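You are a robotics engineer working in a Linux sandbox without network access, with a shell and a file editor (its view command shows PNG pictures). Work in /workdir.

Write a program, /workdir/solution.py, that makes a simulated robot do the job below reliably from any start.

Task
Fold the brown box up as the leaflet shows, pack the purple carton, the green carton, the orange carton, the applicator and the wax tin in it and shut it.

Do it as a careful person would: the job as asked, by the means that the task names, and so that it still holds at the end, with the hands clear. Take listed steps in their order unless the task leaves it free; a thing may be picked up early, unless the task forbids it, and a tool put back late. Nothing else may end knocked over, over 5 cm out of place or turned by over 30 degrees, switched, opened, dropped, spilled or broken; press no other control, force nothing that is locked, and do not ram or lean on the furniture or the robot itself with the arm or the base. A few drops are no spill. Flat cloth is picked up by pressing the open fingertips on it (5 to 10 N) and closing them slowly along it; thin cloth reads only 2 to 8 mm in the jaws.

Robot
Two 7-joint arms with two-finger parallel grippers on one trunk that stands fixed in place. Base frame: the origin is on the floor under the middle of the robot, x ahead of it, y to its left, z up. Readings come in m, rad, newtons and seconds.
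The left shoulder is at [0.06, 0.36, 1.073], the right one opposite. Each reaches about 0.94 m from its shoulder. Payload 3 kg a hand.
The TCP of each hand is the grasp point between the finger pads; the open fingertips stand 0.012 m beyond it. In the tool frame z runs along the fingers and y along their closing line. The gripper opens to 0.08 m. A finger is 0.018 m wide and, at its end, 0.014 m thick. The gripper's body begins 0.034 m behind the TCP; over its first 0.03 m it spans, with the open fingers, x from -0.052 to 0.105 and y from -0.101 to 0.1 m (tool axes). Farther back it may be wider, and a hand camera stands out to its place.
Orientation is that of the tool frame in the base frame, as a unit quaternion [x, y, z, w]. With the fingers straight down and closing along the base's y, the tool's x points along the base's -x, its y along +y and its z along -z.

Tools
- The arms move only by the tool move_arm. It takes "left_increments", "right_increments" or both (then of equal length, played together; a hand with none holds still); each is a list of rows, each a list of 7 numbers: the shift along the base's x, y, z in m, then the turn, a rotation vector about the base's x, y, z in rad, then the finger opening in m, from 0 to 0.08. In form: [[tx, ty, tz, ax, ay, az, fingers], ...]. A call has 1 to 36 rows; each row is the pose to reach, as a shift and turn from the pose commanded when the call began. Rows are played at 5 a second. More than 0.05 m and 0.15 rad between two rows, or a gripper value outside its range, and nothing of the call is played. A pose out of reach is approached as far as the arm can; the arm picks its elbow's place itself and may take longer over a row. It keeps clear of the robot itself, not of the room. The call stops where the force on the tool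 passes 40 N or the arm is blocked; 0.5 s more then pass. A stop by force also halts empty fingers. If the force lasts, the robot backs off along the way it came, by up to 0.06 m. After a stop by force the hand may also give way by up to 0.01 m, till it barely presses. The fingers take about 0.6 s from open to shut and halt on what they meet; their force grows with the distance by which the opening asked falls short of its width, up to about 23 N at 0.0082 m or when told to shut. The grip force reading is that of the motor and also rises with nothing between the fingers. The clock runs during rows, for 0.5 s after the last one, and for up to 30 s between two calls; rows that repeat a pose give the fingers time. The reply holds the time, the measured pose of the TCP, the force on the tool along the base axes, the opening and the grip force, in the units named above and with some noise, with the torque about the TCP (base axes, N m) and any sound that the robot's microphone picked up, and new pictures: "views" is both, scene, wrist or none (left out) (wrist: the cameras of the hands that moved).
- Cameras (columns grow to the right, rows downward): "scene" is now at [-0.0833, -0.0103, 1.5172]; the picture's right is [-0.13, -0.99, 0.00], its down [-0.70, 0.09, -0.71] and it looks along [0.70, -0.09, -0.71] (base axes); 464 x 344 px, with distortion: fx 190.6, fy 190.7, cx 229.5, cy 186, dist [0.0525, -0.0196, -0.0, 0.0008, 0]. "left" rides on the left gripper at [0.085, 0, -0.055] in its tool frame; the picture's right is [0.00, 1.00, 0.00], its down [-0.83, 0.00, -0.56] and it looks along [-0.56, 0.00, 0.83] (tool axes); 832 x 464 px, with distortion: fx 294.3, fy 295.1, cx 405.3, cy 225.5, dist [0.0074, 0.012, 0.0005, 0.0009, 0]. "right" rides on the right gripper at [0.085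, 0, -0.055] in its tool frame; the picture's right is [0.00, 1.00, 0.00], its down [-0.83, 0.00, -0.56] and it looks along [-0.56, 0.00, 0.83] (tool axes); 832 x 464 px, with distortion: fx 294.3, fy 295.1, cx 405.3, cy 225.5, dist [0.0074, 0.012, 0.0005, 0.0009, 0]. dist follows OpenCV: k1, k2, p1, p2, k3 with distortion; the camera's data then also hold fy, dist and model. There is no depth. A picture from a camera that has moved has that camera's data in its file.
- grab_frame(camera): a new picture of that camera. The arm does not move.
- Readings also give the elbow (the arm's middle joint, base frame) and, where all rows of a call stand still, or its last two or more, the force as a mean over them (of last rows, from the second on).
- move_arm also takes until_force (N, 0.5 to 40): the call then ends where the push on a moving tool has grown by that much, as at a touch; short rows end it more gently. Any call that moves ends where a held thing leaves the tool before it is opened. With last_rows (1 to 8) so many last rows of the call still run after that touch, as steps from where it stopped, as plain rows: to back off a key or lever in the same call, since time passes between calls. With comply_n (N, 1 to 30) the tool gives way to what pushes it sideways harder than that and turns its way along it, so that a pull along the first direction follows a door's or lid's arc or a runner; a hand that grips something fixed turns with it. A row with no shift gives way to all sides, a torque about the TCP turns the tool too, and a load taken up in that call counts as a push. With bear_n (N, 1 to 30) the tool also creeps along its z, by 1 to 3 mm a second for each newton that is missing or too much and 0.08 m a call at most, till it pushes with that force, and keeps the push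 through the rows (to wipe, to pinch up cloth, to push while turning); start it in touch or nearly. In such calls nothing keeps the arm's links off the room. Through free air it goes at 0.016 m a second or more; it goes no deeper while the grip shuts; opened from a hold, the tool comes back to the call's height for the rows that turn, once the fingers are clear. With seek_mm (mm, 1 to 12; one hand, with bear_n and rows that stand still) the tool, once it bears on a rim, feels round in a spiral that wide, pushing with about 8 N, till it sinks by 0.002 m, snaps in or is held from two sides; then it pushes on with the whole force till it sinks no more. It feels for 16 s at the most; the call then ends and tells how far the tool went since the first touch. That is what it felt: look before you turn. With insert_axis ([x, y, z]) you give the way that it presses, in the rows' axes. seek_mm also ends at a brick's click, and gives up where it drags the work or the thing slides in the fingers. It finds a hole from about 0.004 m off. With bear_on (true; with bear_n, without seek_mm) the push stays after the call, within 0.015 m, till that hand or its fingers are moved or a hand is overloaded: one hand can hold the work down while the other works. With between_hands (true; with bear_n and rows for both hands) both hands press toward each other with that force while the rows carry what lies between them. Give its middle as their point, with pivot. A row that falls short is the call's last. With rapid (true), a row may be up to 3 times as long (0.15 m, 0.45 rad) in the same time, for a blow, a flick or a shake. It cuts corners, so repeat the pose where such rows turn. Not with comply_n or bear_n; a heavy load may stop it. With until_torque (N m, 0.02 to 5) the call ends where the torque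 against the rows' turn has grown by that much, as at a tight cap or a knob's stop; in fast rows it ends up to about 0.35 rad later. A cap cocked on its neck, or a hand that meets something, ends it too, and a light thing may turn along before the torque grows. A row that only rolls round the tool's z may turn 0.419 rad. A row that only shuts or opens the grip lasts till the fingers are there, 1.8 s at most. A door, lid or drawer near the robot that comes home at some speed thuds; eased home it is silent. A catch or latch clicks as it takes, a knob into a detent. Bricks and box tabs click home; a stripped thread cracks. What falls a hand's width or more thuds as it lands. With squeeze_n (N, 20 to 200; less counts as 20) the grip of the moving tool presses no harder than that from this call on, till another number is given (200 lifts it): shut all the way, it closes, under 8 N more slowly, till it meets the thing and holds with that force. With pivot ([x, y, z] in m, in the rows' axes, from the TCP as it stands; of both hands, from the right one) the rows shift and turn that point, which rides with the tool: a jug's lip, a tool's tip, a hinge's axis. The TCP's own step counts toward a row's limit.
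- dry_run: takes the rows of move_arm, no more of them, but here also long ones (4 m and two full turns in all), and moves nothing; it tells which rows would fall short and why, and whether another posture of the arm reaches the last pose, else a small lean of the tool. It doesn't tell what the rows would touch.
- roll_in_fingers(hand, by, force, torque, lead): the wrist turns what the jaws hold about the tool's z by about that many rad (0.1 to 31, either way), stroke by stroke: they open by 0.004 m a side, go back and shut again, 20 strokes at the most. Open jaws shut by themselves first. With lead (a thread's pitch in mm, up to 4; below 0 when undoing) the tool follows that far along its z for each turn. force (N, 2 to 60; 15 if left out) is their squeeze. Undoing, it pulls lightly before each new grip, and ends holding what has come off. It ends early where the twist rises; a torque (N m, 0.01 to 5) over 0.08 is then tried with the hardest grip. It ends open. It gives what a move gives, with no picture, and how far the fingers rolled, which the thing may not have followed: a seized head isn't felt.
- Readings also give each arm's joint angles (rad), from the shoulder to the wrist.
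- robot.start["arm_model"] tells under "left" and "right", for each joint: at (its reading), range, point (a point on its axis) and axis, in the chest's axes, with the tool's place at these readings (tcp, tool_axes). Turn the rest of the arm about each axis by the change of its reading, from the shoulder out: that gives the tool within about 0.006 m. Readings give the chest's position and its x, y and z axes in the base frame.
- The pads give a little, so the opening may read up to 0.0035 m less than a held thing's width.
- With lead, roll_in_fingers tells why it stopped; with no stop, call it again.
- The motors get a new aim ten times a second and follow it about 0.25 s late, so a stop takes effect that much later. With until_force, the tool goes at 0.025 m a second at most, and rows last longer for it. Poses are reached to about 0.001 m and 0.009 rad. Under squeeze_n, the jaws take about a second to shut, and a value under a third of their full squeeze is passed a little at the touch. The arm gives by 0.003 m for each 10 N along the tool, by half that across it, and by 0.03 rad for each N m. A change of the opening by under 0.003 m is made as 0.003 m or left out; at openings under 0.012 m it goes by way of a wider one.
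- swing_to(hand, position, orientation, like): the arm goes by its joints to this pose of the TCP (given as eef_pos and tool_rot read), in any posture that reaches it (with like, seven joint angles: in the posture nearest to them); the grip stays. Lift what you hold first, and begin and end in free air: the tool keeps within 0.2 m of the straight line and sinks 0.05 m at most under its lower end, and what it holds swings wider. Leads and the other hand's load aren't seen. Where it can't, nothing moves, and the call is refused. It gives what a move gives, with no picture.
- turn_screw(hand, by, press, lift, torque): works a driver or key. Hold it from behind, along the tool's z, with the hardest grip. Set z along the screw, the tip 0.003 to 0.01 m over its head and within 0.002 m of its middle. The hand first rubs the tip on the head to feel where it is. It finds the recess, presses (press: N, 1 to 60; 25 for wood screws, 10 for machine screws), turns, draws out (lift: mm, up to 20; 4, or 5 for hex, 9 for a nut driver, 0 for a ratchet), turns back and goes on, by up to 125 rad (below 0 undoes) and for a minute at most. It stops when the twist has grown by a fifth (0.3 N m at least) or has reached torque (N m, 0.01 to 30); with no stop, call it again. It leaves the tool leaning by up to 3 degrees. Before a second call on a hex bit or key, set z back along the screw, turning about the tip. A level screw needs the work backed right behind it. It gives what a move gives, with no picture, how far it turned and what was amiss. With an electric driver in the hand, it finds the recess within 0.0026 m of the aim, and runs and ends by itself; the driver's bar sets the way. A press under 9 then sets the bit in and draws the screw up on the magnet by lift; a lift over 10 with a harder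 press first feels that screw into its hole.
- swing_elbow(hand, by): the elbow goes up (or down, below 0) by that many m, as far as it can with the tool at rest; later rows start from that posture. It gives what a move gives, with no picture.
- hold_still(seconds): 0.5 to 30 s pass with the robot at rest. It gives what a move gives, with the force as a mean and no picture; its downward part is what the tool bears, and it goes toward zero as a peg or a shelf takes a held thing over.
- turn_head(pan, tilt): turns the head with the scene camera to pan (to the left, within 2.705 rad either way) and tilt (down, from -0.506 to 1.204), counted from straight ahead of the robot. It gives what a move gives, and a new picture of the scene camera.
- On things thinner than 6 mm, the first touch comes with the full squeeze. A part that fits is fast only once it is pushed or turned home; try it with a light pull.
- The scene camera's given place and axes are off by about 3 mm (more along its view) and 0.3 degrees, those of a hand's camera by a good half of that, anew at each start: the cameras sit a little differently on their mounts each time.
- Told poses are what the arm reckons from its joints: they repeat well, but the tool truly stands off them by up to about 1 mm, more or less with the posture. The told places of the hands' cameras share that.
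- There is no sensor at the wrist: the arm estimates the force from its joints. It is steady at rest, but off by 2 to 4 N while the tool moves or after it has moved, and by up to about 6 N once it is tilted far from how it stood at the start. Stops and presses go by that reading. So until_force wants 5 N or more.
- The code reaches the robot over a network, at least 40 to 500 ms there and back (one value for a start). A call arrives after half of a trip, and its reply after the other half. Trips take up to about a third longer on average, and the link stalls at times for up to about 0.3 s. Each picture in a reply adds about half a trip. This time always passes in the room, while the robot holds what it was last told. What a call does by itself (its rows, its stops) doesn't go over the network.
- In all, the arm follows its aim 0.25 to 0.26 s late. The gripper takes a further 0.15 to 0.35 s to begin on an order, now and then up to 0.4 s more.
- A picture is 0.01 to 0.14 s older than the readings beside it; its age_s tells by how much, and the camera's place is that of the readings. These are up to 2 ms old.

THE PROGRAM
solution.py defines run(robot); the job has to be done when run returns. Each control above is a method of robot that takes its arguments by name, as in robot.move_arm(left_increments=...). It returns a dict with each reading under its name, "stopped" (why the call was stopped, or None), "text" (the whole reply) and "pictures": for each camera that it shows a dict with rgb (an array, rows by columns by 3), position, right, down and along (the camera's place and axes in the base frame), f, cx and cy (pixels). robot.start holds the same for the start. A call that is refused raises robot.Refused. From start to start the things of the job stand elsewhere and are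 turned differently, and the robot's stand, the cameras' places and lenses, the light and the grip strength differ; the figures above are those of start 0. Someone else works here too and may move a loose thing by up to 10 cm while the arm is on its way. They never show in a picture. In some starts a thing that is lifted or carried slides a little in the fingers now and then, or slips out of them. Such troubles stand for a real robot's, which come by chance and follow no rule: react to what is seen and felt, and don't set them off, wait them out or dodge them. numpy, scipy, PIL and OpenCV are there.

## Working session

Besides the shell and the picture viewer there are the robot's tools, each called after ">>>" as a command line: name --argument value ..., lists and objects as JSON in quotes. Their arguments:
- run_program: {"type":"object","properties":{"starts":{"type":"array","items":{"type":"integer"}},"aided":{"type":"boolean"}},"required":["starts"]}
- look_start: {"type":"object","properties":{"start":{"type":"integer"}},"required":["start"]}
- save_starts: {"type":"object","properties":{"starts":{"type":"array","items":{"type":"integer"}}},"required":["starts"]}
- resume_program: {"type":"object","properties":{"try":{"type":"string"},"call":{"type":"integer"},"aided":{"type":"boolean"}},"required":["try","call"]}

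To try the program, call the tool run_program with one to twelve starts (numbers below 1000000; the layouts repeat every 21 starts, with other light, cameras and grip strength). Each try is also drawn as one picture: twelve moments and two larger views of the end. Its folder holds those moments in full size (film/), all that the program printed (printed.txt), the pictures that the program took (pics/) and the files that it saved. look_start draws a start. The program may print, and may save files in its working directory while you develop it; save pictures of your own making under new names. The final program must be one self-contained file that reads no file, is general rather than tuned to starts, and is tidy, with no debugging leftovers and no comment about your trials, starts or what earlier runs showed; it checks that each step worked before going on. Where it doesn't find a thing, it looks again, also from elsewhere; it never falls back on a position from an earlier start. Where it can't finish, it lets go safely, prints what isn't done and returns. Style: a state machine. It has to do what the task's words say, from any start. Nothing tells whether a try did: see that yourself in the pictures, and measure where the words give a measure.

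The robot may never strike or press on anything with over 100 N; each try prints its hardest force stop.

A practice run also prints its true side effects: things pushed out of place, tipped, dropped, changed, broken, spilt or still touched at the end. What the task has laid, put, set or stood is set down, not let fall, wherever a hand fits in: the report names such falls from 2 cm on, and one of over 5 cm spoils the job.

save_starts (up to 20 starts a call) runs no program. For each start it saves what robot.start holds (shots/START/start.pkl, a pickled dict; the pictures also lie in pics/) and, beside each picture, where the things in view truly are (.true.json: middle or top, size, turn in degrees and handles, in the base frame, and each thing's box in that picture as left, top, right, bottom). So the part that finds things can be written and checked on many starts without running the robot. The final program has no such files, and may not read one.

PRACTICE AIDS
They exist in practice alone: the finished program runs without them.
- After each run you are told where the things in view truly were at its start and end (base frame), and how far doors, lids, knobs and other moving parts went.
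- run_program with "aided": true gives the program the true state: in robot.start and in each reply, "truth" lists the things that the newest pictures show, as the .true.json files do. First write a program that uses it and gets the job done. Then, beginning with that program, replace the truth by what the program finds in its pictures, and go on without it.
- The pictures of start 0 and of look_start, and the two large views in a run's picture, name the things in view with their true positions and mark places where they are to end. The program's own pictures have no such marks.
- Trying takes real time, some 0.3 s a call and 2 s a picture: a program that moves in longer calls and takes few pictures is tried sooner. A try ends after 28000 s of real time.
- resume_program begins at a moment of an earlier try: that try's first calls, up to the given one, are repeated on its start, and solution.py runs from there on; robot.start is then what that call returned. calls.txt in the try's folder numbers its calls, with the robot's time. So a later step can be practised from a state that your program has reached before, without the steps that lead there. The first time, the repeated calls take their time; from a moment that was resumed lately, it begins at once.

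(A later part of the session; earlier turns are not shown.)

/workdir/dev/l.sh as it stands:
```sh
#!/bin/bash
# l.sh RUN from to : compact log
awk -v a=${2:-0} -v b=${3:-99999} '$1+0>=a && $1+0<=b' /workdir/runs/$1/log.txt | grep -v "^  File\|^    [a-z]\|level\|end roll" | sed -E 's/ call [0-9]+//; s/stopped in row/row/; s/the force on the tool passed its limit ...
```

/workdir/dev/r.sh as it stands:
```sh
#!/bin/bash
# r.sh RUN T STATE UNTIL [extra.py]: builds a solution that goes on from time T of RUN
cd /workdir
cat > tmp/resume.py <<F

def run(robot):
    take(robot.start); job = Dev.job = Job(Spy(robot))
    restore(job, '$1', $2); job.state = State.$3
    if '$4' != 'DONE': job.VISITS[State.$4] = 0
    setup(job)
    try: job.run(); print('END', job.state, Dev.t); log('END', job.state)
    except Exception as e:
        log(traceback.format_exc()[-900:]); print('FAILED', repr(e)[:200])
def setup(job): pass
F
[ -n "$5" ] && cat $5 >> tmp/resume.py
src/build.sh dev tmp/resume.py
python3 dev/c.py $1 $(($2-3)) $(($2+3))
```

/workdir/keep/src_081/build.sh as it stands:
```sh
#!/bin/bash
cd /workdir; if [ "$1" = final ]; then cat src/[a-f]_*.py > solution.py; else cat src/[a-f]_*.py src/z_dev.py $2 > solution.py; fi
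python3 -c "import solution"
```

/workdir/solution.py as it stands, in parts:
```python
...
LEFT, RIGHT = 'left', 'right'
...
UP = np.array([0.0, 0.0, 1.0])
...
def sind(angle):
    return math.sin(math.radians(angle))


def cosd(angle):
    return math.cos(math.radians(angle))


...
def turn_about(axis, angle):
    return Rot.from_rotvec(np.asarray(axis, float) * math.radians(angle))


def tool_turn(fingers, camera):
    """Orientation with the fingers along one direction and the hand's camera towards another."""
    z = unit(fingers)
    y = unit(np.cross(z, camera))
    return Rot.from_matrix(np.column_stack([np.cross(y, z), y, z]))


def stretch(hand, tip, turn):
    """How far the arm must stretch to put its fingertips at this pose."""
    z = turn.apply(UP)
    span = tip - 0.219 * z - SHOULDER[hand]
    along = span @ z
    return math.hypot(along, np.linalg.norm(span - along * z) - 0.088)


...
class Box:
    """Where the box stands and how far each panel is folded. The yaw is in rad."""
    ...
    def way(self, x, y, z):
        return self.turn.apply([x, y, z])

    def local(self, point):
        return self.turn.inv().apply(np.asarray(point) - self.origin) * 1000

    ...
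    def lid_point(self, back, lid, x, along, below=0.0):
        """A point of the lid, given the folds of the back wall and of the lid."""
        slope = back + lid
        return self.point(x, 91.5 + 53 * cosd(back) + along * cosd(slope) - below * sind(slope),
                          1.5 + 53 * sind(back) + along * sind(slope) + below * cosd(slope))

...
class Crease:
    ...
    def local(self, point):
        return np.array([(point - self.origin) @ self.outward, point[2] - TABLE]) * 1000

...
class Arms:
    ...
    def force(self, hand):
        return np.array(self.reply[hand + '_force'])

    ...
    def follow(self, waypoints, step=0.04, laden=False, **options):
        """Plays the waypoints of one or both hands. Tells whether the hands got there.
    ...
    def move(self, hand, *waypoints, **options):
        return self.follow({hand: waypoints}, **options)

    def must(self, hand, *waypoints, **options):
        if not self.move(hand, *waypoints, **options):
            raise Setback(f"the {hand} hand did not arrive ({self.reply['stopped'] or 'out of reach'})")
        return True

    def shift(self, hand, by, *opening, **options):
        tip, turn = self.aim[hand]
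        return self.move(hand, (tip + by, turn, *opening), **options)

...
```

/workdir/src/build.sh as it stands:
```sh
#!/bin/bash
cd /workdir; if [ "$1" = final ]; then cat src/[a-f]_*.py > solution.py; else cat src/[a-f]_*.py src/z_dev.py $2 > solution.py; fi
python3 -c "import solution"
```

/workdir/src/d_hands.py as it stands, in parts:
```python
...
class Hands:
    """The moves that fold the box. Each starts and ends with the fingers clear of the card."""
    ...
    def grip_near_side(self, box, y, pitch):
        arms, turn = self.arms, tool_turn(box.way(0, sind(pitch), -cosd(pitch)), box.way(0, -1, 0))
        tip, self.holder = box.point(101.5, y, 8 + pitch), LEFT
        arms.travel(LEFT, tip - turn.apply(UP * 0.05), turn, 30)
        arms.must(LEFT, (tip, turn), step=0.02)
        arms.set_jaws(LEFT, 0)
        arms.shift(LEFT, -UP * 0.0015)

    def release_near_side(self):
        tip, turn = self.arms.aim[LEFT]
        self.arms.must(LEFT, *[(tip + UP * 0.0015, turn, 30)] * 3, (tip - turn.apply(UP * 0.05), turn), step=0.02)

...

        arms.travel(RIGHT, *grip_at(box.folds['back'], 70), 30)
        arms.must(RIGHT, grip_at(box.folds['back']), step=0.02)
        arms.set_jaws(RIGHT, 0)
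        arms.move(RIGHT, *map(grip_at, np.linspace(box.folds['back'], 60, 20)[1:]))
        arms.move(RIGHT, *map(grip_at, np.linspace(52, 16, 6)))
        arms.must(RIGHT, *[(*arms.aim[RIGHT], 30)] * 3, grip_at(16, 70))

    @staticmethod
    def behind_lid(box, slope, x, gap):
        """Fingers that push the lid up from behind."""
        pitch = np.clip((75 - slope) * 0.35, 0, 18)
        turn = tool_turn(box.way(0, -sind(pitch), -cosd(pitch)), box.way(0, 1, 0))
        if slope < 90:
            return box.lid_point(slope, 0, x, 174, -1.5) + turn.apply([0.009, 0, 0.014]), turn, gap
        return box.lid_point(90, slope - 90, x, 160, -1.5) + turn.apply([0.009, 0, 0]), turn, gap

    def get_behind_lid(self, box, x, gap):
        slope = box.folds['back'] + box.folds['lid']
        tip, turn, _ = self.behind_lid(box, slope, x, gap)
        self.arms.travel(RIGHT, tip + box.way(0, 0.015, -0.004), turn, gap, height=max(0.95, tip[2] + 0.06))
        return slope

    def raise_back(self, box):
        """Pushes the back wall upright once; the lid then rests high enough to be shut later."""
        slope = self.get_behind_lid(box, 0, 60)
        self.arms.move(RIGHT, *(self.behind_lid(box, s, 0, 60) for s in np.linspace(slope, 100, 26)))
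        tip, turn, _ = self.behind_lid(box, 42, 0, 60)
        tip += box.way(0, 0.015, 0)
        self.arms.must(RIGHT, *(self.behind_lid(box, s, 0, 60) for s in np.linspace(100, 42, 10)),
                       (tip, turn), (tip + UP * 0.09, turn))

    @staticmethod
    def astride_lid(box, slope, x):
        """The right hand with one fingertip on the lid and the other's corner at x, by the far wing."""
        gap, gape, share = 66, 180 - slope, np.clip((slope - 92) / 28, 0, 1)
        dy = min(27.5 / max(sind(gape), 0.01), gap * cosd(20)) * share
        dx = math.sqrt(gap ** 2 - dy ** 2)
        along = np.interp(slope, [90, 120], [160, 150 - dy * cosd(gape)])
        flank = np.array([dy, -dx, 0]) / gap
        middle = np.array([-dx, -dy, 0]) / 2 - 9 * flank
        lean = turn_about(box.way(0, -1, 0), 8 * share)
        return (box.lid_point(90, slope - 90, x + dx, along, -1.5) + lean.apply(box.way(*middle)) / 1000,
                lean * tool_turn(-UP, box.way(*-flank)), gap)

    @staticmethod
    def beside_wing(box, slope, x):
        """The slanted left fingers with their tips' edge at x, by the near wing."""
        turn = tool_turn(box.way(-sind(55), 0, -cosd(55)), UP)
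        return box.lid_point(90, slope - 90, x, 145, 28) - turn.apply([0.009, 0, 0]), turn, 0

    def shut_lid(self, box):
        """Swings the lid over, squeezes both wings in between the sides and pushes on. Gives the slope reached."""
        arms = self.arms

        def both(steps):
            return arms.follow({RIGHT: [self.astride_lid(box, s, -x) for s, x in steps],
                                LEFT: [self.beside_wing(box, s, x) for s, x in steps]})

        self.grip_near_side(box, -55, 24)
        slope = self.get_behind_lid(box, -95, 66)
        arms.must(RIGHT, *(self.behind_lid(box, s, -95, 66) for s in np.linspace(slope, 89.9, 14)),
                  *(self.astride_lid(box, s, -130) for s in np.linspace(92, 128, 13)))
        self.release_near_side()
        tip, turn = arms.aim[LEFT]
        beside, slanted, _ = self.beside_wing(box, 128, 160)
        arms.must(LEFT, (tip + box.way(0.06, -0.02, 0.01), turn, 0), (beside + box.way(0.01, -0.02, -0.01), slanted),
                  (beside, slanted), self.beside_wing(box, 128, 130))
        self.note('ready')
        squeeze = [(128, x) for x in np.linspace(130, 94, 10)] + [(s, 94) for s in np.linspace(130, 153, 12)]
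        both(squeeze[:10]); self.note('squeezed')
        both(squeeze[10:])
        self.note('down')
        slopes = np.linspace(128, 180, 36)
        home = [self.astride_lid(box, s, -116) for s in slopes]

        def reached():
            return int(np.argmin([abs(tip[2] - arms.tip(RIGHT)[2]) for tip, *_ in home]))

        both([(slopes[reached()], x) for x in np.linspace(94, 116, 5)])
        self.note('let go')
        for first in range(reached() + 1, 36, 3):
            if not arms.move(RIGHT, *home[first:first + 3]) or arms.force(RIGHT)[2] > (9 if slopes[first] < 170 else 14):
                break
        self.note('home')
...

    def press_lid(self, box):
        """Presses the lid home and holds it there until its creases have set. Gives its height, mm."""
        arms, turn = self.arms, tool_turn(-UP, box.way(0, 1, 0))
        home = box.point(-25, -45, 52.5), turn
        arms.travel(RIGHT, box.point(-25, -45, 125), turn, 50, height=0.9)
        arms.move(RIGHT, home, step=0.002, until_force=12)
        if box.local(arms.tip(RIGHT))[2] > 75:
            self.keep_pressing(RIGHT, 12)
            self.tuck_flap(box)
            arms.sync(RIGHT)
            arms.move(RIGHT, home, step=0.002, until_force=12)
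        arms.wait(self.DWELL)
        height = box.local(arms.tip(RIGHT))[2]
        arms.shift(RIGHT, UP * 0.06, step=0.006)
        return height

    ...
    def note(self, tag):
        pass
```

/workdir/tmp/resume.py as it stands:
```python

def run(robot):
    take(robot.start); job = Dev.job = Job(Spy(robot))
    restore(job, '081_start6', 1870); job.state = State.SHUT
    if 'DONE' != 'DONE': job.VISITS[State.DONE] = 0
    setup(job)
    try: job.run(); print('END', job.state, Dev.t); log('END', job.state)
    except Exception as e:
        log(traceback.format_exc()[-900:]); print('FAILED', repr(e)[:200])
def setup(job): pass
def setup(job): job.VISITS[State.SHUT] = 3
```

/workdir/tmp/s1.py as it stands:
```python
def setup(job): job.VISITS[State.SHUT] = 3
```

```bash
cd /workdir && cat src/c_eyes.py
```

```text
# ---------------------------------------------------------------------------- pictures

STEP, LINE = 0, 1       # the kinds of mark: a step in colour, a dark line
DIRECTIONS = 12
COLOURS = {             # range of hue and least depth of colour
    'wax tin': (-15, 13, 0.4), 'applicator': (13, 48, 0.19), 'purple carton': (45, 92, 0.25),
    'tray': (100, 160, 0.3), 'towel': (160, 205, 0.3), 'green carton': (190, 250, 0.25),
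    'orange carton': (-60, -15, 0.48), 'wood': (-100, -54, 0.14),
}


def bell(across, width, along, length=5):
    weights = np.exp(-0.5 * (across / width) ** 2 - 0.5 * (along / length) ** 2).astype(np.float32)
    return weights / weights.sum()


class View:
    """A picture with the pose of its camera. The mount is the camera's error: m and rad, in its own axes."""

    FOCUS = 0.27    # the mount's error turns the camera about the point this far ahead
    WOOD = (0.13, -0.29)    # the logarithms of the wood's red and blue over its green, in white light
    FINGER = np.array([(0.34, 0.24), (0.64, 0.24), (1.3, 0.9), (0.55, 0.9), (0.34, 0.56)])

    def __init__(self, picture, mount=np.zeros(6)):
        self.told = np.array(picture['position'], float), np.array([picture[k] for k in ('right', 'down', 'along')], float)
        self.lens = np.array([[picture['f'], 0, picture['cx']], [0, picture['fy'], picture['cy']], [0, 0, 1]])
        self.rgb, inside = (cv2.undistort(image, self.lens, np.array(picture['dist'], float))
                            for image in (picture['rgb'], np.full(picture['rgb'].shape[:2], 255, np.uint8)))
        for side in (-1, 1):
            finger = self.FINGER * [side, 1] * self.lens.diagonal()[:2] + self.lens[:2, 2]
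            cv2.fillPoly(inside, [finger.astype(np.int32)], 0)
        self.free = cv2.erode(inside, np.ones((9, 9)), borderValue=0) > 250
        self.remount(mount)

    def remount(self, mount):
        position, axes = self.told
        self.axes = Rot.from_rotvec(mount[3:]).as_matrix() @ axes
        self.position = position + mount[:3] @ axes + self.FOCUS * (axes[2] - self.axes[2])

    def project(self, points):
        seen = (points - self.position) @ (self.lens @ self.axes).T
        return seen[..., :2] / np.maximum(seen[..., 2:], 1e-3)

    def from_above(self, image, xs, ys):
        """An image of this view redrawn on the table top: rows along x, columns along y."""
        pixels = self.project(np.stack(np.broadcast_arrays(xs[:, None], ys[None, :], TABLE), -1)).astype(np.float32)
        return cv2.remap(image.astype(np.uint8), pixels[..., 0], pixels[..., 1], cv2.INTER_NEAREST) > 0

    def spot(self, pixel, z):
        """The point at this height that a pixel shows."""
        ray = np.linalg.solve(self.lens @ self.axes, [*pixel, 1])
        return self.position + ray * (z - self.position[2]) / min(ray[2], -1e-3)

    def brown(self):
        """The pixels that show wood or card."""
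        hue, saturation, value = cv2.split(cv2.cvtColor(cv2.blur(self.rgb, (5, 5)), cv2.COLOR_RGB2HSV))
        warm = self.free & (hue > 5) & (hue < 34) & (saturation > 25) & (value > 50)
        return warm & (saturation > 0.55 * np.percentile(saturation[warm], 85)) if warm.sum() > 5000 else self.free

    def colours(self):
        """The hue and the depth of each pixel's colour. The wood tells the colour of the light."""
        rgb = cv2.GaussianBlur(self.rgb, (3, 3), 0)
        log, clipped = np.log(rgb + np.float32(8)), rgb[..., 0] > 250
        log[clipped & (rgb[..., 1] < 220), 0] += 0.12
        chroma = log[..., [0, 2]] - log[..., [1]]
        wood = self.brown & ~clipped if (self.brown & ~clipped).sum() > 3000 else self.brown
        red, blue = cv2.split(chroma - np.median(chroma[wood], 0) + np.float32(self.WOOD))
        return np.degrees(np.arctan2(blue, red)), np.hypot(red, blue)

    def painted(self, name):
        """The pixels that have the colour of this thing."""
        (hue, depth), (least, most, palest) = self.colours, COLOURS[name]
        return ((hue - least) % 360 < most - least) & (depth > palest) & self.free

    def marks(self):
        """How much each pixel looks like a mark, by kind and direction: sharp maps and spread ones."""
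        log = np.log(self.rgb.astype(np.float32) + 12)
        sharp, spread = np.zeros((2, 2, DIRECTIONS, *self.free.shape), np.float32)
        x, y = np.meshgrid(np.arange(-12, 13), np.arange(-12, 13))
        for k in range(DIRECTIONS):
            c, s = cosd(180 * k / DIRECTIONS), sind(180 * k / DIRECTIONS)
            along, across = x * c + y * s, y * c - x * s
            steps = cv2.filter2D(log, -1, across * (bell(across, 0.8, along) / 0.64 - bell(across, 2.2, along) / 6.9))
            usual = steps[::3, ::3][self.brown[::3, ::3]]
            size = np.linalg.norm(usual, axis=1)
            noise = np.linalg.cholesky(np.cov(usual[size <= np.percentile(size, 90)].T) + np.eye(3) * 0.0004 ** 2)
            step = (cv2.transform(steps, np.linalg.inv(noise)) ** 2).sum(2) / 9
            darker = cv2.filter2D(log[..., 1], -1, bell(across, 4, along) - bell(across, 1.6, along))
            for kind, strength in ((STEP, step), (LINE, (np.maximum(darker, 0) / 0.012) ** 2)):
                mark = np.log1p(np.minimum(strength, 30))
                sharp[kind, k] = (mark - cv2.filter2D(mark, -1, bell(across, 4.5, along, 2))) * self.free
                wide = cv2.dilate(sharp[kind, k], np.ones((5, 5)))
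                spread[kind, k] = (wide - cv2.blur(wide, (25, 25))) * self.free
        return sharp, spread

    def match(self, points, tangents, kinds, spread=False):
        """How well marks at these places in the room fit the picture."""
        if not points.size:
            return np.atleast_2d(points[..., 0])
        pixels = self.project(points)
        run = self.project(points + 0.002 * tangents) - pixels
        direction = np.rint(np.arctan2(run[..., 1], run[..., 0]) * DIRECTIONS / math.pi) % DIRECTIONS
        height, width = self.free.shape
        rows = np.clip(pixels[..., 1], 0, height - 1) + (kinds * DIRECTIONS + direction) * height
        maps = self.marks[spread].reshape(-1, width)
        return cv2.remap(maps, *(np.atleast_2d(a).astype(np.float32) for a in (pixels[..., 0], rows)), cv2.INTER_LINEAR)

    def shows(self, points):
        column, row = np.moveaxis(np.clip(self.project(points), 0, np.array(self.free.shape[::-1]) - 1).astype(int), -1, 0)
        return self.free[row, column]


# ---------------------------------------------------------------------------- the box in the pictures

Marks = collections.namedtuple('Marks', 'points tangents kinds shown')
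SLOTS = {               # dark lines: the slots for the tabs, and the gaps round the lid once it is shut
    'base': [((38, -85.3), (75, -85.3)), ((-38, -85.3), (-75, -85.3))],
    'lid': [((99.7, 150), (99.7, 315)), ((-99.7, 150), (-99.7, 315)), ((-95, 319.3), (95, 319.3))],
}


def pieces(start, end):
    """The middles and directions of short pieces of a line in the flat blank."""
    run = np.subtract(end, start)
    count = max(1, round(np.linalg.norm(run) / 13))
    shares = (np.arange(count) + 0.5) / count
    return [(*(start + share * run), *unit(run)) for share in shares if np.linalg.norm(run) > 6]


def blank_lines():
    """For each panel, the pieces of its cut edges, of its crease and of its slots."""
    lines = {}
    for name, panel in PANELS.items():
        children = [child.outline for child in PANELS.values() if child.parent == name]
        cuts = []
        for start, end in zip(panel.outline, panel.outline[1:]):
            for piece in pieces(start, end):
                inside = (cv2.pointPolygonTest(np.float32(child), piece[:2], True) for child in children)
                if name != 'base' and max(inside, default=-9) < -1:
                    cuts.append(piece)
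        crease = pieces(panel.outline[-1], panel.outline[0]) if panel.parent else []
        slots = [piece for start, end in SLOTS.get(name, []) for piece in pieces(start, end)]
        lines[name] = [np.array(found).reshape(-1, 4) for found in (cuts, crease, slots)]
    return lines


LINES = blank_lines()


def hidden(points, eye, frames):
    """Which of the points lie behind a panel, seen from the eye."""
    behind = np.zeros(points.shape[:2], bool)
    for name, (turn, shift) in frames.items():
        source, target = ((p - shift[:, None]) @ turn - [0, 0, CARD / 2] for p in (eye, points))
        share = target[..., 2:] / (target[..., 2:] - source[..., 2:] + 1e-9)
        hit = (target + share * (source - target))[..., :2]
        corners = cv2.convexHull(np.float32(PANELS[name].outline))[:, 0]
        inward = (np.roll(corners, -1, 0) - corners) @ [[0, 1], [-1, 0]]
        within = (hit @ inward.T > (corners * inward).sum(1)).all(-1)
        behind |= within & (share[..., 0] > 0) & (share[..., 0] < 1) & (np.abs(target[..., 2]) > 2.2)
    return behind


def box_marks(folds, names, eye):
    """The marks that these panels leave in a picture taken from the eye, all in the box's axes."""
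    frames, parts = panel_frames(folds), []
    sources = {name: (eye - shift[:, None]) @ turn for name, (turn, shift) in frames.items()}
    count = max(np.size(fold) for fold in folds.values())

    def add(lines, height, kind, shown, inward=0.0):
        flat = np.column_stack([lines[:, :2], np.full(len(lines), height)]) - inward
        points = np.broadcast_to(flat @ np.swapaxes(turn, 1, 2) + shift[:, None], (count, len(lines), 3))
        tangents = np.broadcast_to(lines[:, 2:] @ np.swapaxes(turn, 1, 2)[:, :2], points.shape)
        parts.append((points, tangents, np.full(points.shape[:2], kind), np.broadcast_to(shown, points.shape[:2])))

    for name in names:
        (turn, shift), (cuts, crease, slots), panel = frames[name], LINES[name], PANELS[name]
        inner_face = sources[name][..., 2] > CARD / 2
        middle = np.mean(panel.outline, 0)
        normals = cuts[:, [3, 2]] * [1, -1]
        normals *= np.sign(((cuts[:, :2] - middle) * normals).sum(1, keepdims=True))
        sight = sources[name] - np.column_stack([cuts[:, :2], np.zeros(len(cuts))])
        cut_face = (sight[..., :2] * normals).sum(-1) > 0.3 * np.linalg.norm(sight, axis=-1)
        add(cuts, CARD, STEP, inner_face | cut_face)
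        add(cuts, 0, STEP, ~inner_face | cut_face)
        add(slots, CARD / 2, LINE, inner_face if name == 'base' else turn[:, 2, 2:] < -0.99)
        if panel.parent:
            fold = np.reshape(folds[name], (-1, 1))
            corner = np.tan(np.radians(np.minimum(fold, 100) / 2))[..., None] * CARD / 2 * [*panel.outward, 0]
            groove = inner_face & (sources[panel.parent][..., 2] > CARD / 2)
            add(crease, CARD, LINE, groove, -corner)
            add(crease, CARD, STEP, groove & (fold > 25), -corner)
            add(crease, 0, STEP, ~inner_face & (fold > 25), corner / 2)
    points, tangents, kinds, shown = (np.concatenate(part, 1) for part in zip(*parts))
    return Marks(points, tangents, kinds, shown & ~hidden(points, eye, frames))


def family(*names):
    """These panels and all that hang on them."""
    found = list(names)
    for name in HINGED:
        if PANELS[name].parent in found and name not in found:
            found.append(name)
    return found


def climb(score, start, spans, rounds=4):
    """Raises the score by scanning one coordinate after the other, over ever shorter spans."""
    best = np.array(start, float)
    for shrink in 0.55 ** np.arange(rounds):
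        for step in np.diag(spans) * shrink / 5:
            best = max((best + k * step for k in (0, -1, 1, -2, 2, -3, 3, -4, 4, -5, 5)), key=score)
    return best


class BoxFit:
    """Lays the box over some views until its edges and creases lie on those in the pictures."""

    FAIR = 0.45     # the least quality of a fit that is believed

    def __init__(self, views, box):
        self.views, self.box = views, Box(*box.origin[:2], box.yaw, box.folds)

    def pose(self):
        return np.array([*self.box.origin[:2], self.box.yaw])

    def shown_marks(self, names, every=1):
        found = [box_marks(self.box.folds, names, self.box.local(view.position)) for view in self.views]
        return [[part[marks.shown][::every] for part in marks[:3]] for marks in found]

    def matches(self, marks, poses, spread=False):
        """For each pose (x, y, yaw) of the box, the match of each mark."""
        poses = np.atleast_2d(poses)
        turns = Rot.from_euler('z', -poses[:, 2:]).as_matrix()
        origins = np.column_stack([poses[:, :2], np.full(len(poses), TABLE)])[:, None]
        return np.hstack([view.match(points @ turns / 1000 + origins, tangents @ turns, kinds, spread)
                          for view, (points, tangents, kinds) in zip(self.views, marks)])

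    def search(self, names, reach, swing):
        """Tries all poses within reach (m) and swing of the present one."""
        shifts = np.arange(-reach, reach + 0.001, 0.004)
        grid = np.stack(np.meshgrid(shifts, shifts, [0.0]), -1).reshape(-1, 3) + self.pose()
        marks, peaks = self.shown_marks(names, 3), []
        for turn in np.radians(np.arange(-swing, swing + 0.1, 1.5)):
            scores = self.matches(marks, grid + [0, 0, turn], True).sum(1)
            peaks += [(scores[k], *(grid[k] + [0, 0, turn])) for k in np.argsort(scores)[-2:]]
        marks = self.shown_marks(names)

        def score(pose):
            return self.matches(marks, pose).sum()

        best = max((climb(score, peak[1:], [0.004, 0.004, 0.018]) for peak in sorted(peaks)[-5:]), key=score)
        self.box = Box(*best, self.box.folds)

    def polish(self):
        marks = self.shown_marks(PANELS)
        best = climb(lambda pose: self.matches(marks, pose).sum(), self.pose(), [0.001, 0.001, 0.005], 3)
        self.box = Box(*best, self.box.folds)

    def calibrate(self, mount):
        """Fits the camera's mount together with the pose, and gives the mount."""
        marks = self.shown_marks(PANELS)

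        def score(values):
            for view in self.views:
                view.remount(values[3:])
            return self.matches(marks, values[:3]).sum() - ((values[3:] / 0.003) ** 2).sum()

        best = np.concatenate([self.pose(), mount])
        for _ in range(2):
            best = climb(score, best, [0.004, 0.004, 0.012] + [0.005] * 3 + [0.006] * 3, 5)
        score(best)
        self.box = Box(*best[:3], self.box.folds)
        return best[3:]

    def scan(self, names, stiffness):
        """Tries all folds of one panel or two. Each degree away from the present fold costs the stiffness."""
        step = 1 if len(names) == 1 else 3
        grids = np.meshgrid(*(self.box.folds[name] + np.arange(-135, 135, step) for name in names))
        possible = np.all([(grid > -9) & (grid < 125) for grid in grids], 0)
        tried = {name: grid[possible] for name, grid in zip(names, grids)}
        scores = -stiffness * sum(np.minimum(np.abs(folds - self.box.folds[name]), 30) for name, folds in tried.items())
< truncated lines 288-295 >
...ef track(self, moved):
        """Finds the box near where it was, with these panels folded anyhow. Tells whether it did."""
        still = [name for name in PANELS if name not in family(*moved)]
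        chains = [[PANELS[name].parent, name] for name in moved if PANELS[name].parent in moved]
        before = self.box
        ajar = [(PANELS, 0.024, 6, gape) for gape in (16, 26, 8) if 'lid' in moved]
        for names, reach, swing, gape in ((still, 0.048, 12, 0), (PANELS, 0.048, 12, 0), *ajar, (still, 0.16, 42, 0)):
            self.box = Box(*before.origin[:2], before.yaw, {**before.folds, 'lid': before.folds['lid'] - gape})
            self.search(names, reach, swing)
            if self.quality(names) > self.FAIR:
                for group in chains + [[name] for name in moved]:
                    self.scan(group, 0.03)
                self.polish()
                for name in HINGED:
                    self.scan([name], 0.1 if name in moved else 1.5)
                self.polish()
                if min(self.quality(PANELS), self.quality(family(*moved) or PANELS)) > self.FAIR:
                    return True
        return False

    def quality(self, names):
        """The mean match of the marks that these panels should leave in the pictures."""
        marks = self.shown_marks(names)
        seen = sum(view.shows(self.box.origin + self.box.turn.apply(points) / 1000).sum()
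                   for view, (points, _, _) in zip(self.views, marks) if len(points))
        return self.matches(marks, self.pose()).sum() / (seen + 10)


# ---------------------------------------------------------------------------- the goods in the pictures

GOODS = {'purple carton': (75, 28, 26), 'green carton': (70, 40, 18), 'orange carton': (80, 26, 20),
         'applicator': (70, 32, 22), 'wax tin': (45, 45, 20)}
TIN = 'wax tin'
Good = collections.namedtuple('Good', 'name foot yaw size')     # the foot is the middle of its underside


def good_corners(name, size):
    """The corners of a good from its foot, mm. Of the tin only the red lid counts."""
    if name == TIN:
        return np.array([(cosd(a) / 2, sind(a) / 2, z) for a in range(0, 360, 15) for z in (0.65, 1)]) * size
    return np.array([(x, y, z) for x in (-0.5, 0.5) for y in (-0.5, 0.5) for z in (0, 1)]) * size


class GoodFit:
    """Lays a good over some views until its outline holds most of its colour and of its label."""

    def __init__(self, views, name):
        self.views, self.name = views, name
        self.own = [view.painted(name) for view in views]
        self.weights = []
        for view, own in zip(views, self.own):
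            other = functools.reduce(np.logical_or, map(view.painted, GOODS))
            green = cv2.blur(view.rgb[..., 1], (5, 5))
            label = (view.colours[1] < 0.17) & (green > 0.7 * np.median(green[view.brown]))
            cases = [own, ~view.free, label, view.painted('tray'), view.painted('wood'), other]
            weights = [1, 0, 0.7 if 'carton' in name else 0.1, -1, -0.2 if 'orange' in name else -1, -0.4]
            self.weights.append(np.select(cases, weights, 0.2).astype(np.float32))

    def blotches(self):
        """Where patches of the good's colour lie."""
        found = []
        for view, own in zip(self.views, self.own):
            _, _, stats, middles = cv2.connectedComponentsWithStats(cv2.erode(own.astype(np.uint8), np.ones((2, 2))))
            for k in 1 + np.argsort(-stats[1:, cv2.CC_STAT_AREA])[:4]:
                spot = view.spot(middles[k], TABLE + 0.02)
                if stats[k, cv2.CC_STAT_AREA] > 25 and all(np.linalg.norm(spot - other) > 0.03 for other in found):
                    found.append(spot)
        return found

    def cover(self, corners):
        """For each view, the weights within the outline, its pixels in sight and its area."""
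        found = np.zeros((len(self.views), 3))
        for k, (view, weights) in enumerate(zip(self.views, self.weights)):
            pixels = np.clip(view.project(corners), -999, 1999)
            (left, top), (right, bottom) = np.maximum([pixels.min(0), pixels.max(0) + 2], 0).astype(int)
            patch = weights[top:bottom, left:right]
            if patch.size:
                hull = cv2.convexHull(np.int32((pixels - [left, top]) * 16))
                inside = patch[cv2.fillConvexPoly(np.zeros(patch.shape, np.uint8), hull, 1, shift=4) > 0]
                found[k] = inside.sum(), np.count_nonzero(inside), cv2.contourArea(hull) / 256
        return found

    def find(self, possible, floor_at):
        """The good that fits best at a possible place, upright or on its side, or None."""
        spots = list(filter(possible, self.blotches()))
        length, width, height = GOODS[self.name]
        tin, tries = self.name == TIN, []
        for size, trust in [((length, width, height), 1.0)] + [((length, height, width), 0.87)] * (width - height > 3 and not tin):
            corners = good_corners(self.name, size) / 1000
            for spot in spots:

                def cover(pose, corners=corners, z=floor_at(spot)):
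                    c, s = cosd(pose[2]), sind(pose[2])
                    return self.cover(corners @ [[c, s, 0], [-s, c, 0], [0, 0, 1]] + [*pose[:2], z])

                def score(pose, cover=cover, trust=trust):
                    return cover(pose)[:, 0].sum() * trust

                for yaw in (0,) if tin else (0, 45, 90, 135):
                    pose = climb(score, [*spot[:2], yaw], [0.025, 0.025, 30], 1)
                    tries.append((score(pose), pose, size, score, cover))
        best, most = None, 0
        for _, pose, size, score, cover in sorted(tries, key=lambda found: -found[0])[:4]:
            pose = climb(score, pose, [0.012, 0.012, 16], 5)
            weight, seen, area = cover(pose).T
            if score(pose) > most and possible(pose):
                whole = ((weight > 0.4 * seen) & (seen > 0.97 * area) & (area > 250)).any()
                best, most = Good(self.name, np.array([*pose[:2], floor_at(pose)]), pose[2], size) if whole else None, score(pose)
        return best


# ---------------------------------------------------------------------------- looking

Room = collections.namedtuple('Room', 'edge tray towel')


def largest_patch(mask):
    mask = cv2.morphologyEx(mask.astype(np.uint8), cv2.MORPH_OPEN, np.ones((3, 3)))
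    count, labels, stats, _ = cv2.connectedComponentsWithStats(mask)
    return labels == 1 + np.argmax(stats[1:, cv2.CC_STAT_AREA]) if count > 1 else mask > 0


def measure_room(views):
    """The table's near edge and the points that the tray and the towel cover."""
    xs, ys = np.arange(0.44, 1.0, 0.002), np.arange(-0.95, 0.45, 0.002)
    grid = np.stack(np.meshgrid(xs, ys, indexing='ij'), -1)
    tray = towel = np.zeros(grid.shape[:2], bool)
    edges = []
    for view in views:
        tray = tray | largest_patch(view.from_above(view.painted('tray'), xs, ys) & (ys > -0.25))
        towel = towel | largest_patch(view.from_above(view.painted('towel'), xs, ys) & (ys < -0.35))
        wood = view.from_above(view.brown, xs, ys).astype(np.uint8)
        first = cv2.morphologyEx(wood, cv2.MORPH_OPEN, np.ones((7, 7))).argmax(0)
        in_sight = view.from_above(view.free, xs, ys)[first - 3, np.arange(len(ys))]
        edges += list(xs[first[(first > 2) & in_sight & (xs[first] < view.position[0])]])
    if len(edges) < 50 or tray.sum() < 2000:
        raise Setback("the table's edge or the tray is not in sight")
    counts = np.convolve(np.histogram(edges, xs - 0.001)[0], np.ones(3), 'same')
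    return Room(xs[np.argmax(counts)], grid[tray], grid[towel])


class Eyes:
    """Takes the wrist cameras where they see best and finds the box and the goods."""

    AHEAD = np.array([1.0, 0, 0])

    def __init__(self, arms):
        self.arms = arms
        self.mount = {LEFT: np.zeros(6), RIGHT: np.zeros(6)}
        self.room = None
        self.views = []     # the latest views of the box

    def view(self, hand):
        return View(self.arms.picture(hand), self.mount[hand])

    def view_from(self, hand, position, heading, slant=22):
        """Takes the hand's camera to a position, slanted from the vertical towards the heading."""
        turn = tool_turn(heading * sind(slant - 34) - UP * cosd(slant - 34), -heading)
        tip = position + turn.apply([-0.085, 0, 0.055 + TIP])
        while stretch(hand, tip, turn) > REACH - 0.015:
            tip += unit((SHOULDER[hand] - tip) * [1, 1, 0]) * 0.005
        self.arms.travel(hand, tip, turn, 80, height=tip[2])
        return self.view(hand)

    def view_box(self, box, x, y, heading):
        position = box.point(x, y, 0)
        position[2] = max(TABLE + 0.25, box.top() + 0.14)
        return self.view_from(RIGHT, position, box.way(*heading, 0))

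    def survey(self):
        """Finds the flat blank, fits the right camera's mount to it and measures the room."""
        wide = []
        for y in (-0.25, -0.05, -0.45):
            wide.append(self.view_from(RIGHT, np.array([0.6, y, TABLE + 0.33]), self.AHEAD, 14))
            fit = BoxFit(wide, Box(0.7, -0.2, math.pi))
            fit.search(PANELS, 0.22, 42)
            if fit.quality(PANELS) > fit.FAIR:
                break
        else:
            raise Setback('the blank is not in sight')
        close = [self.view_box(fit.box, *place) for place in ((80, 60, (-1, 0)), (0, 60, (0, -1)), (-80, 60, (1, 0)))]
        close.append(self.view_from(RIGHT, np.array([0.6, fit.box.origin[1] - 0.33, TABLE + 0.3]), self.AHEAD, 14))
        fit = BoxFit(close, fit.box)
        fit.search(PANELS, 0.012, 3)
        self.mount[RIGHT] = fit.calibrate(np.zeros(6))
        if fit.quality(PANELS) < 0.7:
            self.mount[RIGHT] = np.zeros(6)
            raise Setback('the blank does not lie still')
        self.arms.park(RIGHT)
        left = self.view_from(LEFT, np.array([0.6, 0.1, TABLE + 0.33]), self.AHEAD, 16)
        self.room = measure_room([*wide, close[-1], left])
        return fit.box

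    def look(self, box, focus, moved):
        """The box as it stands now. The views centre on the focus, a Y of the box."""
        self.arms.park(LEFT)
        if self.arms.cramped(RIGHT):
            self.arms.park(RIGHT)
        for places in (((-70, 80, (0, -1)), (80, -40, (-1, 0))), ((60, 130, (0, -1)), (-80, 0, (1, 0)))):
            self.views = [self.view_box(box, x, focus + y, heading) for x, y, heading in places]
            fit = BoxFit(self.views, box)
            if fit.track(moved):
                return fit.box
        raise Setback('the box is not found')

    def find_good(self, name, views, box, near=None):
        tray = cv2.convexHull(np.float32(self.room.tray))

        def floor_at(spot):
            if cv2.pointPolygonTest(tray, (float(spot[0]), float(spot[1])), False) > 0:
                return TABLE + 0.004
            return TABLE + CARD / 1000 * box.holds([*spot[:2], TABLE])

        def possible(spot):
            return (self.room.edge < spot[0] < 1.0 and -0.6 < spot[1] < 0.36
                    and (near is None or np.linalg.norm(spot[:2] - near[:2]) < 0.07))

        return GoodFit(views, name).find(possible, floor_at)

    def goods_showing(self, box):
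        """The goods that the latest views show in the box."""
        goods = (self.find_good(name, self.views, box) for name in GOODS)
        return [good for good in goods if good and box.holds(good.foot)]

    def find_goods(self, box):
        """All the goods, in the latest views of the box or else in new ones of the tray."""
        goods = {name: self.find_good(name, self.views, box) for name in GOODS}
        x, y = self.room.tray.mean(0)
        for position in ((x - 0.1, y), (x - 0.2, y - 0.15), (x - 0.15, y + 0.12), None):
            missing = [name for name, good in goods.items() if good is None]
            if not missing:
                return list(goods.values())
            if position is None:
                raise Setback(f'the {missing[0]} is not in sight')
            self.arms.park(RIGHT)
            view = self.view_from(LEFT, np.array([*position, TABLE + 0.28]), self.AHEAD, 22)
            goods.update({name: self.find_good(name, [view], box) for name in missing})
```

```bash
cd /workdir
python3 - <<'E'
import re
p='src/d_hands.py'; s=open(p).read()
a=s.index("    @staticmethod\n    def astride_lid"); b=s.index("    def press_lid")
new='''    @staticmethod
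    def wing_depth(radius, x):
        """How far under the lid a fingertip at x is that follows one spot of a wing round its crease."""
        return math.sqrt(radius ** 2 - np.clip(x - 98.5, 0, 0.7 * radius) ** 2)

    def astride_lid(self, box, slope, x):
        """The right hand with one fingertip on the lid and the other's corner at -x, by the far wing."""
        gap, gape, share = 66, 180 - slope, np.clip((slope - 92) / 28, 0, 1)
        dy = min((self.wing_depth(31, x) - 3.5) / max(sind(gape), 0.01), gap * cosd(20)) * share
        dx = math.sqrt(gap ** 2 - dy ** 2)
        along = np.interp(slope, [90, 120], [160, 150 - dy * cosd(gape)])
        flank = np.array([dy, -dx, 0]) / gap
        middle = np.array([-dx, -dy, 0]) / 2 - 9 * flank
        lean = turn_about(box.way(0, -1, 0), 8 * share)
        return (box.lid_point(90, slope - 90, dx - x, along, -1.5) + lean.apply(box.way(*middle)) / 1000,
                lean * tool_turn(-UP, box.way(*-flank)), gap)

    def beside_wing(self, box, slope, x):
        """The slanted left fingers with a corner at x, by the near wing. Their tips lie flat on it once it is in."""
        turn = turn_about(UP, -3) * tool_turn(box.way(-sind(55), 0, -cosd(55)), UP)
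        corner = box.lid_point(90, slope - 90, x, 150, self.wing_depth(28, x))
        return corner - turn.apply([0.009, 0.014 * np.sign(turn.apply([0, 1, 0]) @ box.way(0, -1, 0)), 0]), turn, 0

    def shut_lid(self, box):
        """Swings the lid over, squeezes both wings in between the sides and pushes on. Gives the slope reached."""
        arms, ajar = self.arms, 125
        slopes = np.linspace(ajar, 180, 38)
        home = [self.astride_lid(box, s, 116) for s in slopes]

        def both(slopes, xs, **options):
            steps = list(np.broadcast(slopes, xs))
            return arms.follow({RIGHT: [self.astride_lid(box, *step) for step in steps],
                                LEFT: [self.beside_wing(box, *step) for step in steps]}, **options)

        def reached():
            return int(np.argmin([abs(tip[2] - arms.tip(RIGHT)[2]) for tip, *_ in home]))

        self.grip_near_side(box, -55, 24)
        slope = self.get_behind_lid(box, -95, 66)
        arms.must(RIGHT, *(self.behind_lid(box, s, -95, 66) for s in np.linspace(slope, 89.9, 14)),
                  *(self.astride_lid(box, s, 130) for s in np.linspace(92, ajar, 13)))
        self.release_near_side()
        tip, turn = arms.aim[LEFT]
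        beside, slanted, _ = self.beside_wing(box, ajar, 160)
        arms.must(LEFT, (tip + box.way(0.06, -0.02, 0.01), turn, 0), (beside + box.way(0.01, -0.02, -0.01), slanted),
                  (beside, slanted), self.beside_wing(box, ajar, 130))
        self.note('ready')
        for wide, narrow in ((130, 94.5), (94.5, 92)):
            both(ajar, np.linspace(wide, narrow, 12))
            self.note('squeezed')
            if both(slopes[1:20], narrow, until_force=9):
                break
            self.note('jammed')
            both(slopes[reached()::-1], narrow)
        self.note('down')
        both(slopes[reached()], np.linspace(narrow, 116, 5))
        self.note('let go')
        for first in range(reached() + 1, len(slopes), 3) if slopes[reached()] > 145 else ():
            if not arms.move(RIGHT, *home[first:first + 3]) or arms.force(RIGHT)[2] > (9 if slopes[first] < 170 else 14):
                break
        self.note('home')
        slope = slopes[reached()]
        arms.shift(LEFT, box.way(0.07, 0, 0.01))
        arms.move(RIGHT, *home[reached()::-2] if slope < 160 else [(arms.aim[RIGHT][0] + UP * 0.03, arms.aim[RIGHT][1])],
                  step=0.005)
        arms.shift(RIGHT, UP * 0.1)
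        return slope

'''
open(p,'w').write(s[:a]+new+s[b:])
E
echo 'def setup(job): job.VISITS[State.SHUT] = 4' > tmp/s1.py
dev/r.sh 081_start6 1870 SHUT DONE tmp/s1.py
python3 - <<'E'
import sys; sys.path.insert(0,'/workdir')
from solution import *
box=Box(0.62,-0.185,math.pi); H=Hands(None)
for s,x in ((125,130),(125,110),(125,94.5),(140,94.5),(153,94.5)):
    tip,turn,_=H.beside_wing(box,s,x)
    print(s,x,[box.local(tip+turn.apply([0.009,y,0])).round(1) for y in(-0.014,0.014)], box.local(box.lid_point(90,s-90,x,150,H.wing_depth(28,x))).round(1), round(stretch(LEFT,tip,turn),3), (turn.apply([0,1,0]) @ box.way(0,-1,0)).round(2))
    tip,turn,g=H.astride_lid(box,s,x)
    print('   R',[box.local(tip+turn.apply([xx,y,0])).round(1) for y in(-0.033,0.033) for xx in (-0.009,)], round(stretch(RIGHT,tip,turn),3))
E
```

```text
753:1869(+3.8) 754:1869(+0.1 grab_frame)
125 130 [array([130. , -10.9, 165.9]), array([131.5,  17. , 165.9])] [130.  -10.9 165.9] 0.515 -1.0
   R [array([-129.4,   -8.6,  158.9]), array([-68. ,  14.2, 167.5])] 0.627
125 110 [array([110. , -15.4, 162.7]), array([111.5,  12.5, 162.7])] [110.  -15.4 162.7] 0.521 -1.0
   R [array([-109.4,  -14. ,  155.6]), array([-51.7,  16.8, 163.7])] 0.61
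125 94.5 [array([ 94.5, -17.5, 161.3]), array([ 96. ,  10.5, 161.3])] [ 94.5 -17.5 161.3] 0.528 -1.0
   R [array([-93.9, -15.8, 154.6]), array([-37.7,  17.7, 162.5])] 0.597
140 94.5 [array([ 94.5, -41.4, 129.5]), array([ 96. , -13.4, 129.5])] [ 94.5 -41.4 129.5] 0.513 -1.0
   R [array([-94. , -40.1, 124. ]), array([-44.2,   2.7, 131. ])] 0.604
153 94.5 [array([ 94.5, -54.9,  97.7]), array([ 96. , -26.9,  97.7])] [ 94.5 -54.9  97.7] 0.509 -1.0
   R [array([-94.2, -54. ,  95.8]), array([-68.3,   6.6,  99.4])] 0.62
```

```bash
cd /workdir && python3 - <<'E'
p='src/d_hands.py'; s=open(p).read()
s=s.replace("""        corner = box.lid_point(90, slope - 90, x, 150, self.wing_depth(28, x))
        return corner - turn.apply([0.009, 0.014 * np.sign(turn.apply([0, 1, 0]) @ box.way(0, -1, 0)), 0]), turn, 0
""","""        return box.lid_point(90, slope - 90, x, 150, self.wing_depth(28, x)) - turn.apply([0.009, -0.014, 0]), turn, 0
""")
open(p,'w').write(s)
E
dev/r.sh 081_start6 1870 SHUT DONE tmp/s1.py
```

```text
753:1869(+3.8) 754:1869(+0.1 grab_frame)
```

>>> resume_program --try "081_start6" --call 754 --aided true

```text
start 6: the program ran to its end; ended at 1977 s after 43 calls; force stops 0; side effects: none; picture: runs/091_start6/film.png
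truly, at the start (base frame, m): brown box middle [0.703, -0.117, 0.741], turned -164.0 degrees; purple carton middle [0.848, 0.216, 0.757], turned 107.0 degrees; brown box inside top [0.703, -0.118, 0.743], turned -164.0 degrees; green carton middle [0.786, 0.197, 0.753], turned 107.0 degrees; orange carton middle [0.724, 0.178, 0.754], turned 107.0 degrees; applicator middle [0.668, 0.161, 0.755], turned 107.0 degrees; wax tin middle [0.606, 0.142, 0.754], turned 107.0 degrees; brown box right side middle [0.579, -0.152, 0.741], turned to 0.0 degrees (shut 90.0, open 0.0); brown box right back ear middle [0.612, -0.265, 0.741], turned to 0.0 degrees (shut 90.0, open 0.0); brown box right front ear middle [0.547, -0.039, 0.741], turned to -0.0 degrees (shut 90.0, open 0.0); blue goods tray middle [0.728, 0.179, 0.744], turned 107.0 degrees; brown box back wall middle [0.735, -0.23, 0.741], turned to -0.0 degrees (shut 90.0, open 0.0); brown box front wall middle [0.67, -0.003, 0.741], turned to -0.0 degrees (shut 90.0, open 0.0); brown box inner wall middle [0.654, 0.054, 0.741], turned to -0.0 degrees (shut 90.0, open 0.0); brown box right lid wing middle [0.653, -0.375, 0.741], turned to 0.0 degrees (shut 90.0, open 0.0); brown box wall top middle [0.662, 0.026, 0.741], turned to -0.0 degrees (shut 90.0, open 0.0)
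truly, at the end (base frame, m): brown box middle [0.634, -0.182, 0.741], turned -175.0 degrees; purple carton middle [0.683, -0.152, 0.756], turned 95.0 degrees; green carton middle [0.588, -0.228, 0.752], turned 94.0 degrees; orange carton middle [0.634, -0.16, 0.753], turned 94.0 degrees; applicator middle [0.581, -0.154, 0.754], turned 95.0 degrees; wax tin middle [0.677, -0.225, 0.753], turned 129.0 degrees; teal towel middle [0.698, -0.67, 0.759], its own corners [[0.714, -0.663, 0.741], [0.76, -0.75, 0.741], [0.714, -0.702, 0.791], [0.597, -0.578, 0.741]], 29% lying open; brown box right back ear middle [0.569, -0.276, 0.768], turned to 90.0 degrees (shut 90.0, open 0.0); blue goods tray middle [0.728, 0.179, 0.744], turned 107.0 degrees; brown box back wall middle [0.642, -0.273, 0.768], turned to 90.5 degrees (shut 90.0, open 0.0)
truly, parts that move: brown box right side turns from 90 (shut) to 0 (open) degrees: 0 at the start, 0 to 90 on the way, 89.3 at the end; brown box right back ear turns from 90 (shut) to 0 (open) degrees: 0 at the start, 0 to 90 on the way, 90 at the end; brown box right front ear turns from 90 (shut) to 0 (open) degrees: -0 at the start, -0 to 89.6 on the way, 89.6 at the end; brown box back wall turns from 90 (shut) to 0 (open) degrees: -0 at the start, -0 to 90.5 on the way, 90.5 at the end; brown box front wall turns from 90 (shut) to 0 (open) degrees: -0 at the start, -0 to 89.5 on the way, 89.5 at the end; brown box inner wall turns from 90 (shut) to 0 (open) degrees: -0 at the start, -0 to 89.3 on the way, 89.3 at the end; brown box right lid wing turns from 90 (shut) to 0 (open) degrees: 0 at the start, 0 to 92.9 on the way, 88 at the end; brown box wall top turns from 90 (shut) to 0 (open) degrees: -0 at the start, -0 to 89.9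 on the way, 89.9 at the end
END State.DONE 1976.8
```

```bash
cd /workdir && dev/l.sh 091_start6 | grep -v " moved" | tail -40; dev/r.sh 081_start4 2624 SHUT DONE tmp/s1.py
```

```text
 1869 shut_lid
 1895 ready (0.624,-0.185,+3.0) FW=90 WT=90 IW=89 BW=28 LID=33 FL=100 RS=90 RW=52 RFE=90 RBE=90 LS=89 LW=53 LFE=90 LBE=90 0 [-0. -0. 1.] [ 0. 1. -2.]
 1898 squeezed (0.624,-0.184,+3.0) RW=91 LW=94 0 [ 5. 2. -1.] [-4. 0. -3.]
 1902 down (0.626,-0.182,+4.0) LID=60 RW=93 0 [ 2. -0. 0.] [-2. 2. -4.]
 1904 let go (0.627,-0.181,+5.0) RW=88 LW=87 0 [-2. -1. -2.] [ 1. 2. -3.]
 1912 home (0.634,-0.182,+5.0) LID=89 0 [0. 2. 6.] [ 1. 2. -3.]
 1916 -> 178.51351351351352
 1927 parked left [-2.06 0.69 2.02 2.51 -0.7 1.09 -1.13] |  (0.634,-0.182,+5.0) BW=90 E:BW+13 E:LID-13 q0.66
 1934 press_lid
 1959 -> 53.600119982002646 |  (0.634,-0.182,+5.0) E:LW-7
 1977 parked right [-1.97 1.4 1.87 2.25 -1.25 1.69 -1.25]
 1977 END State.DONE
1086:2623(+3.8) 1087:2623(+0.1 grab_frame)
```

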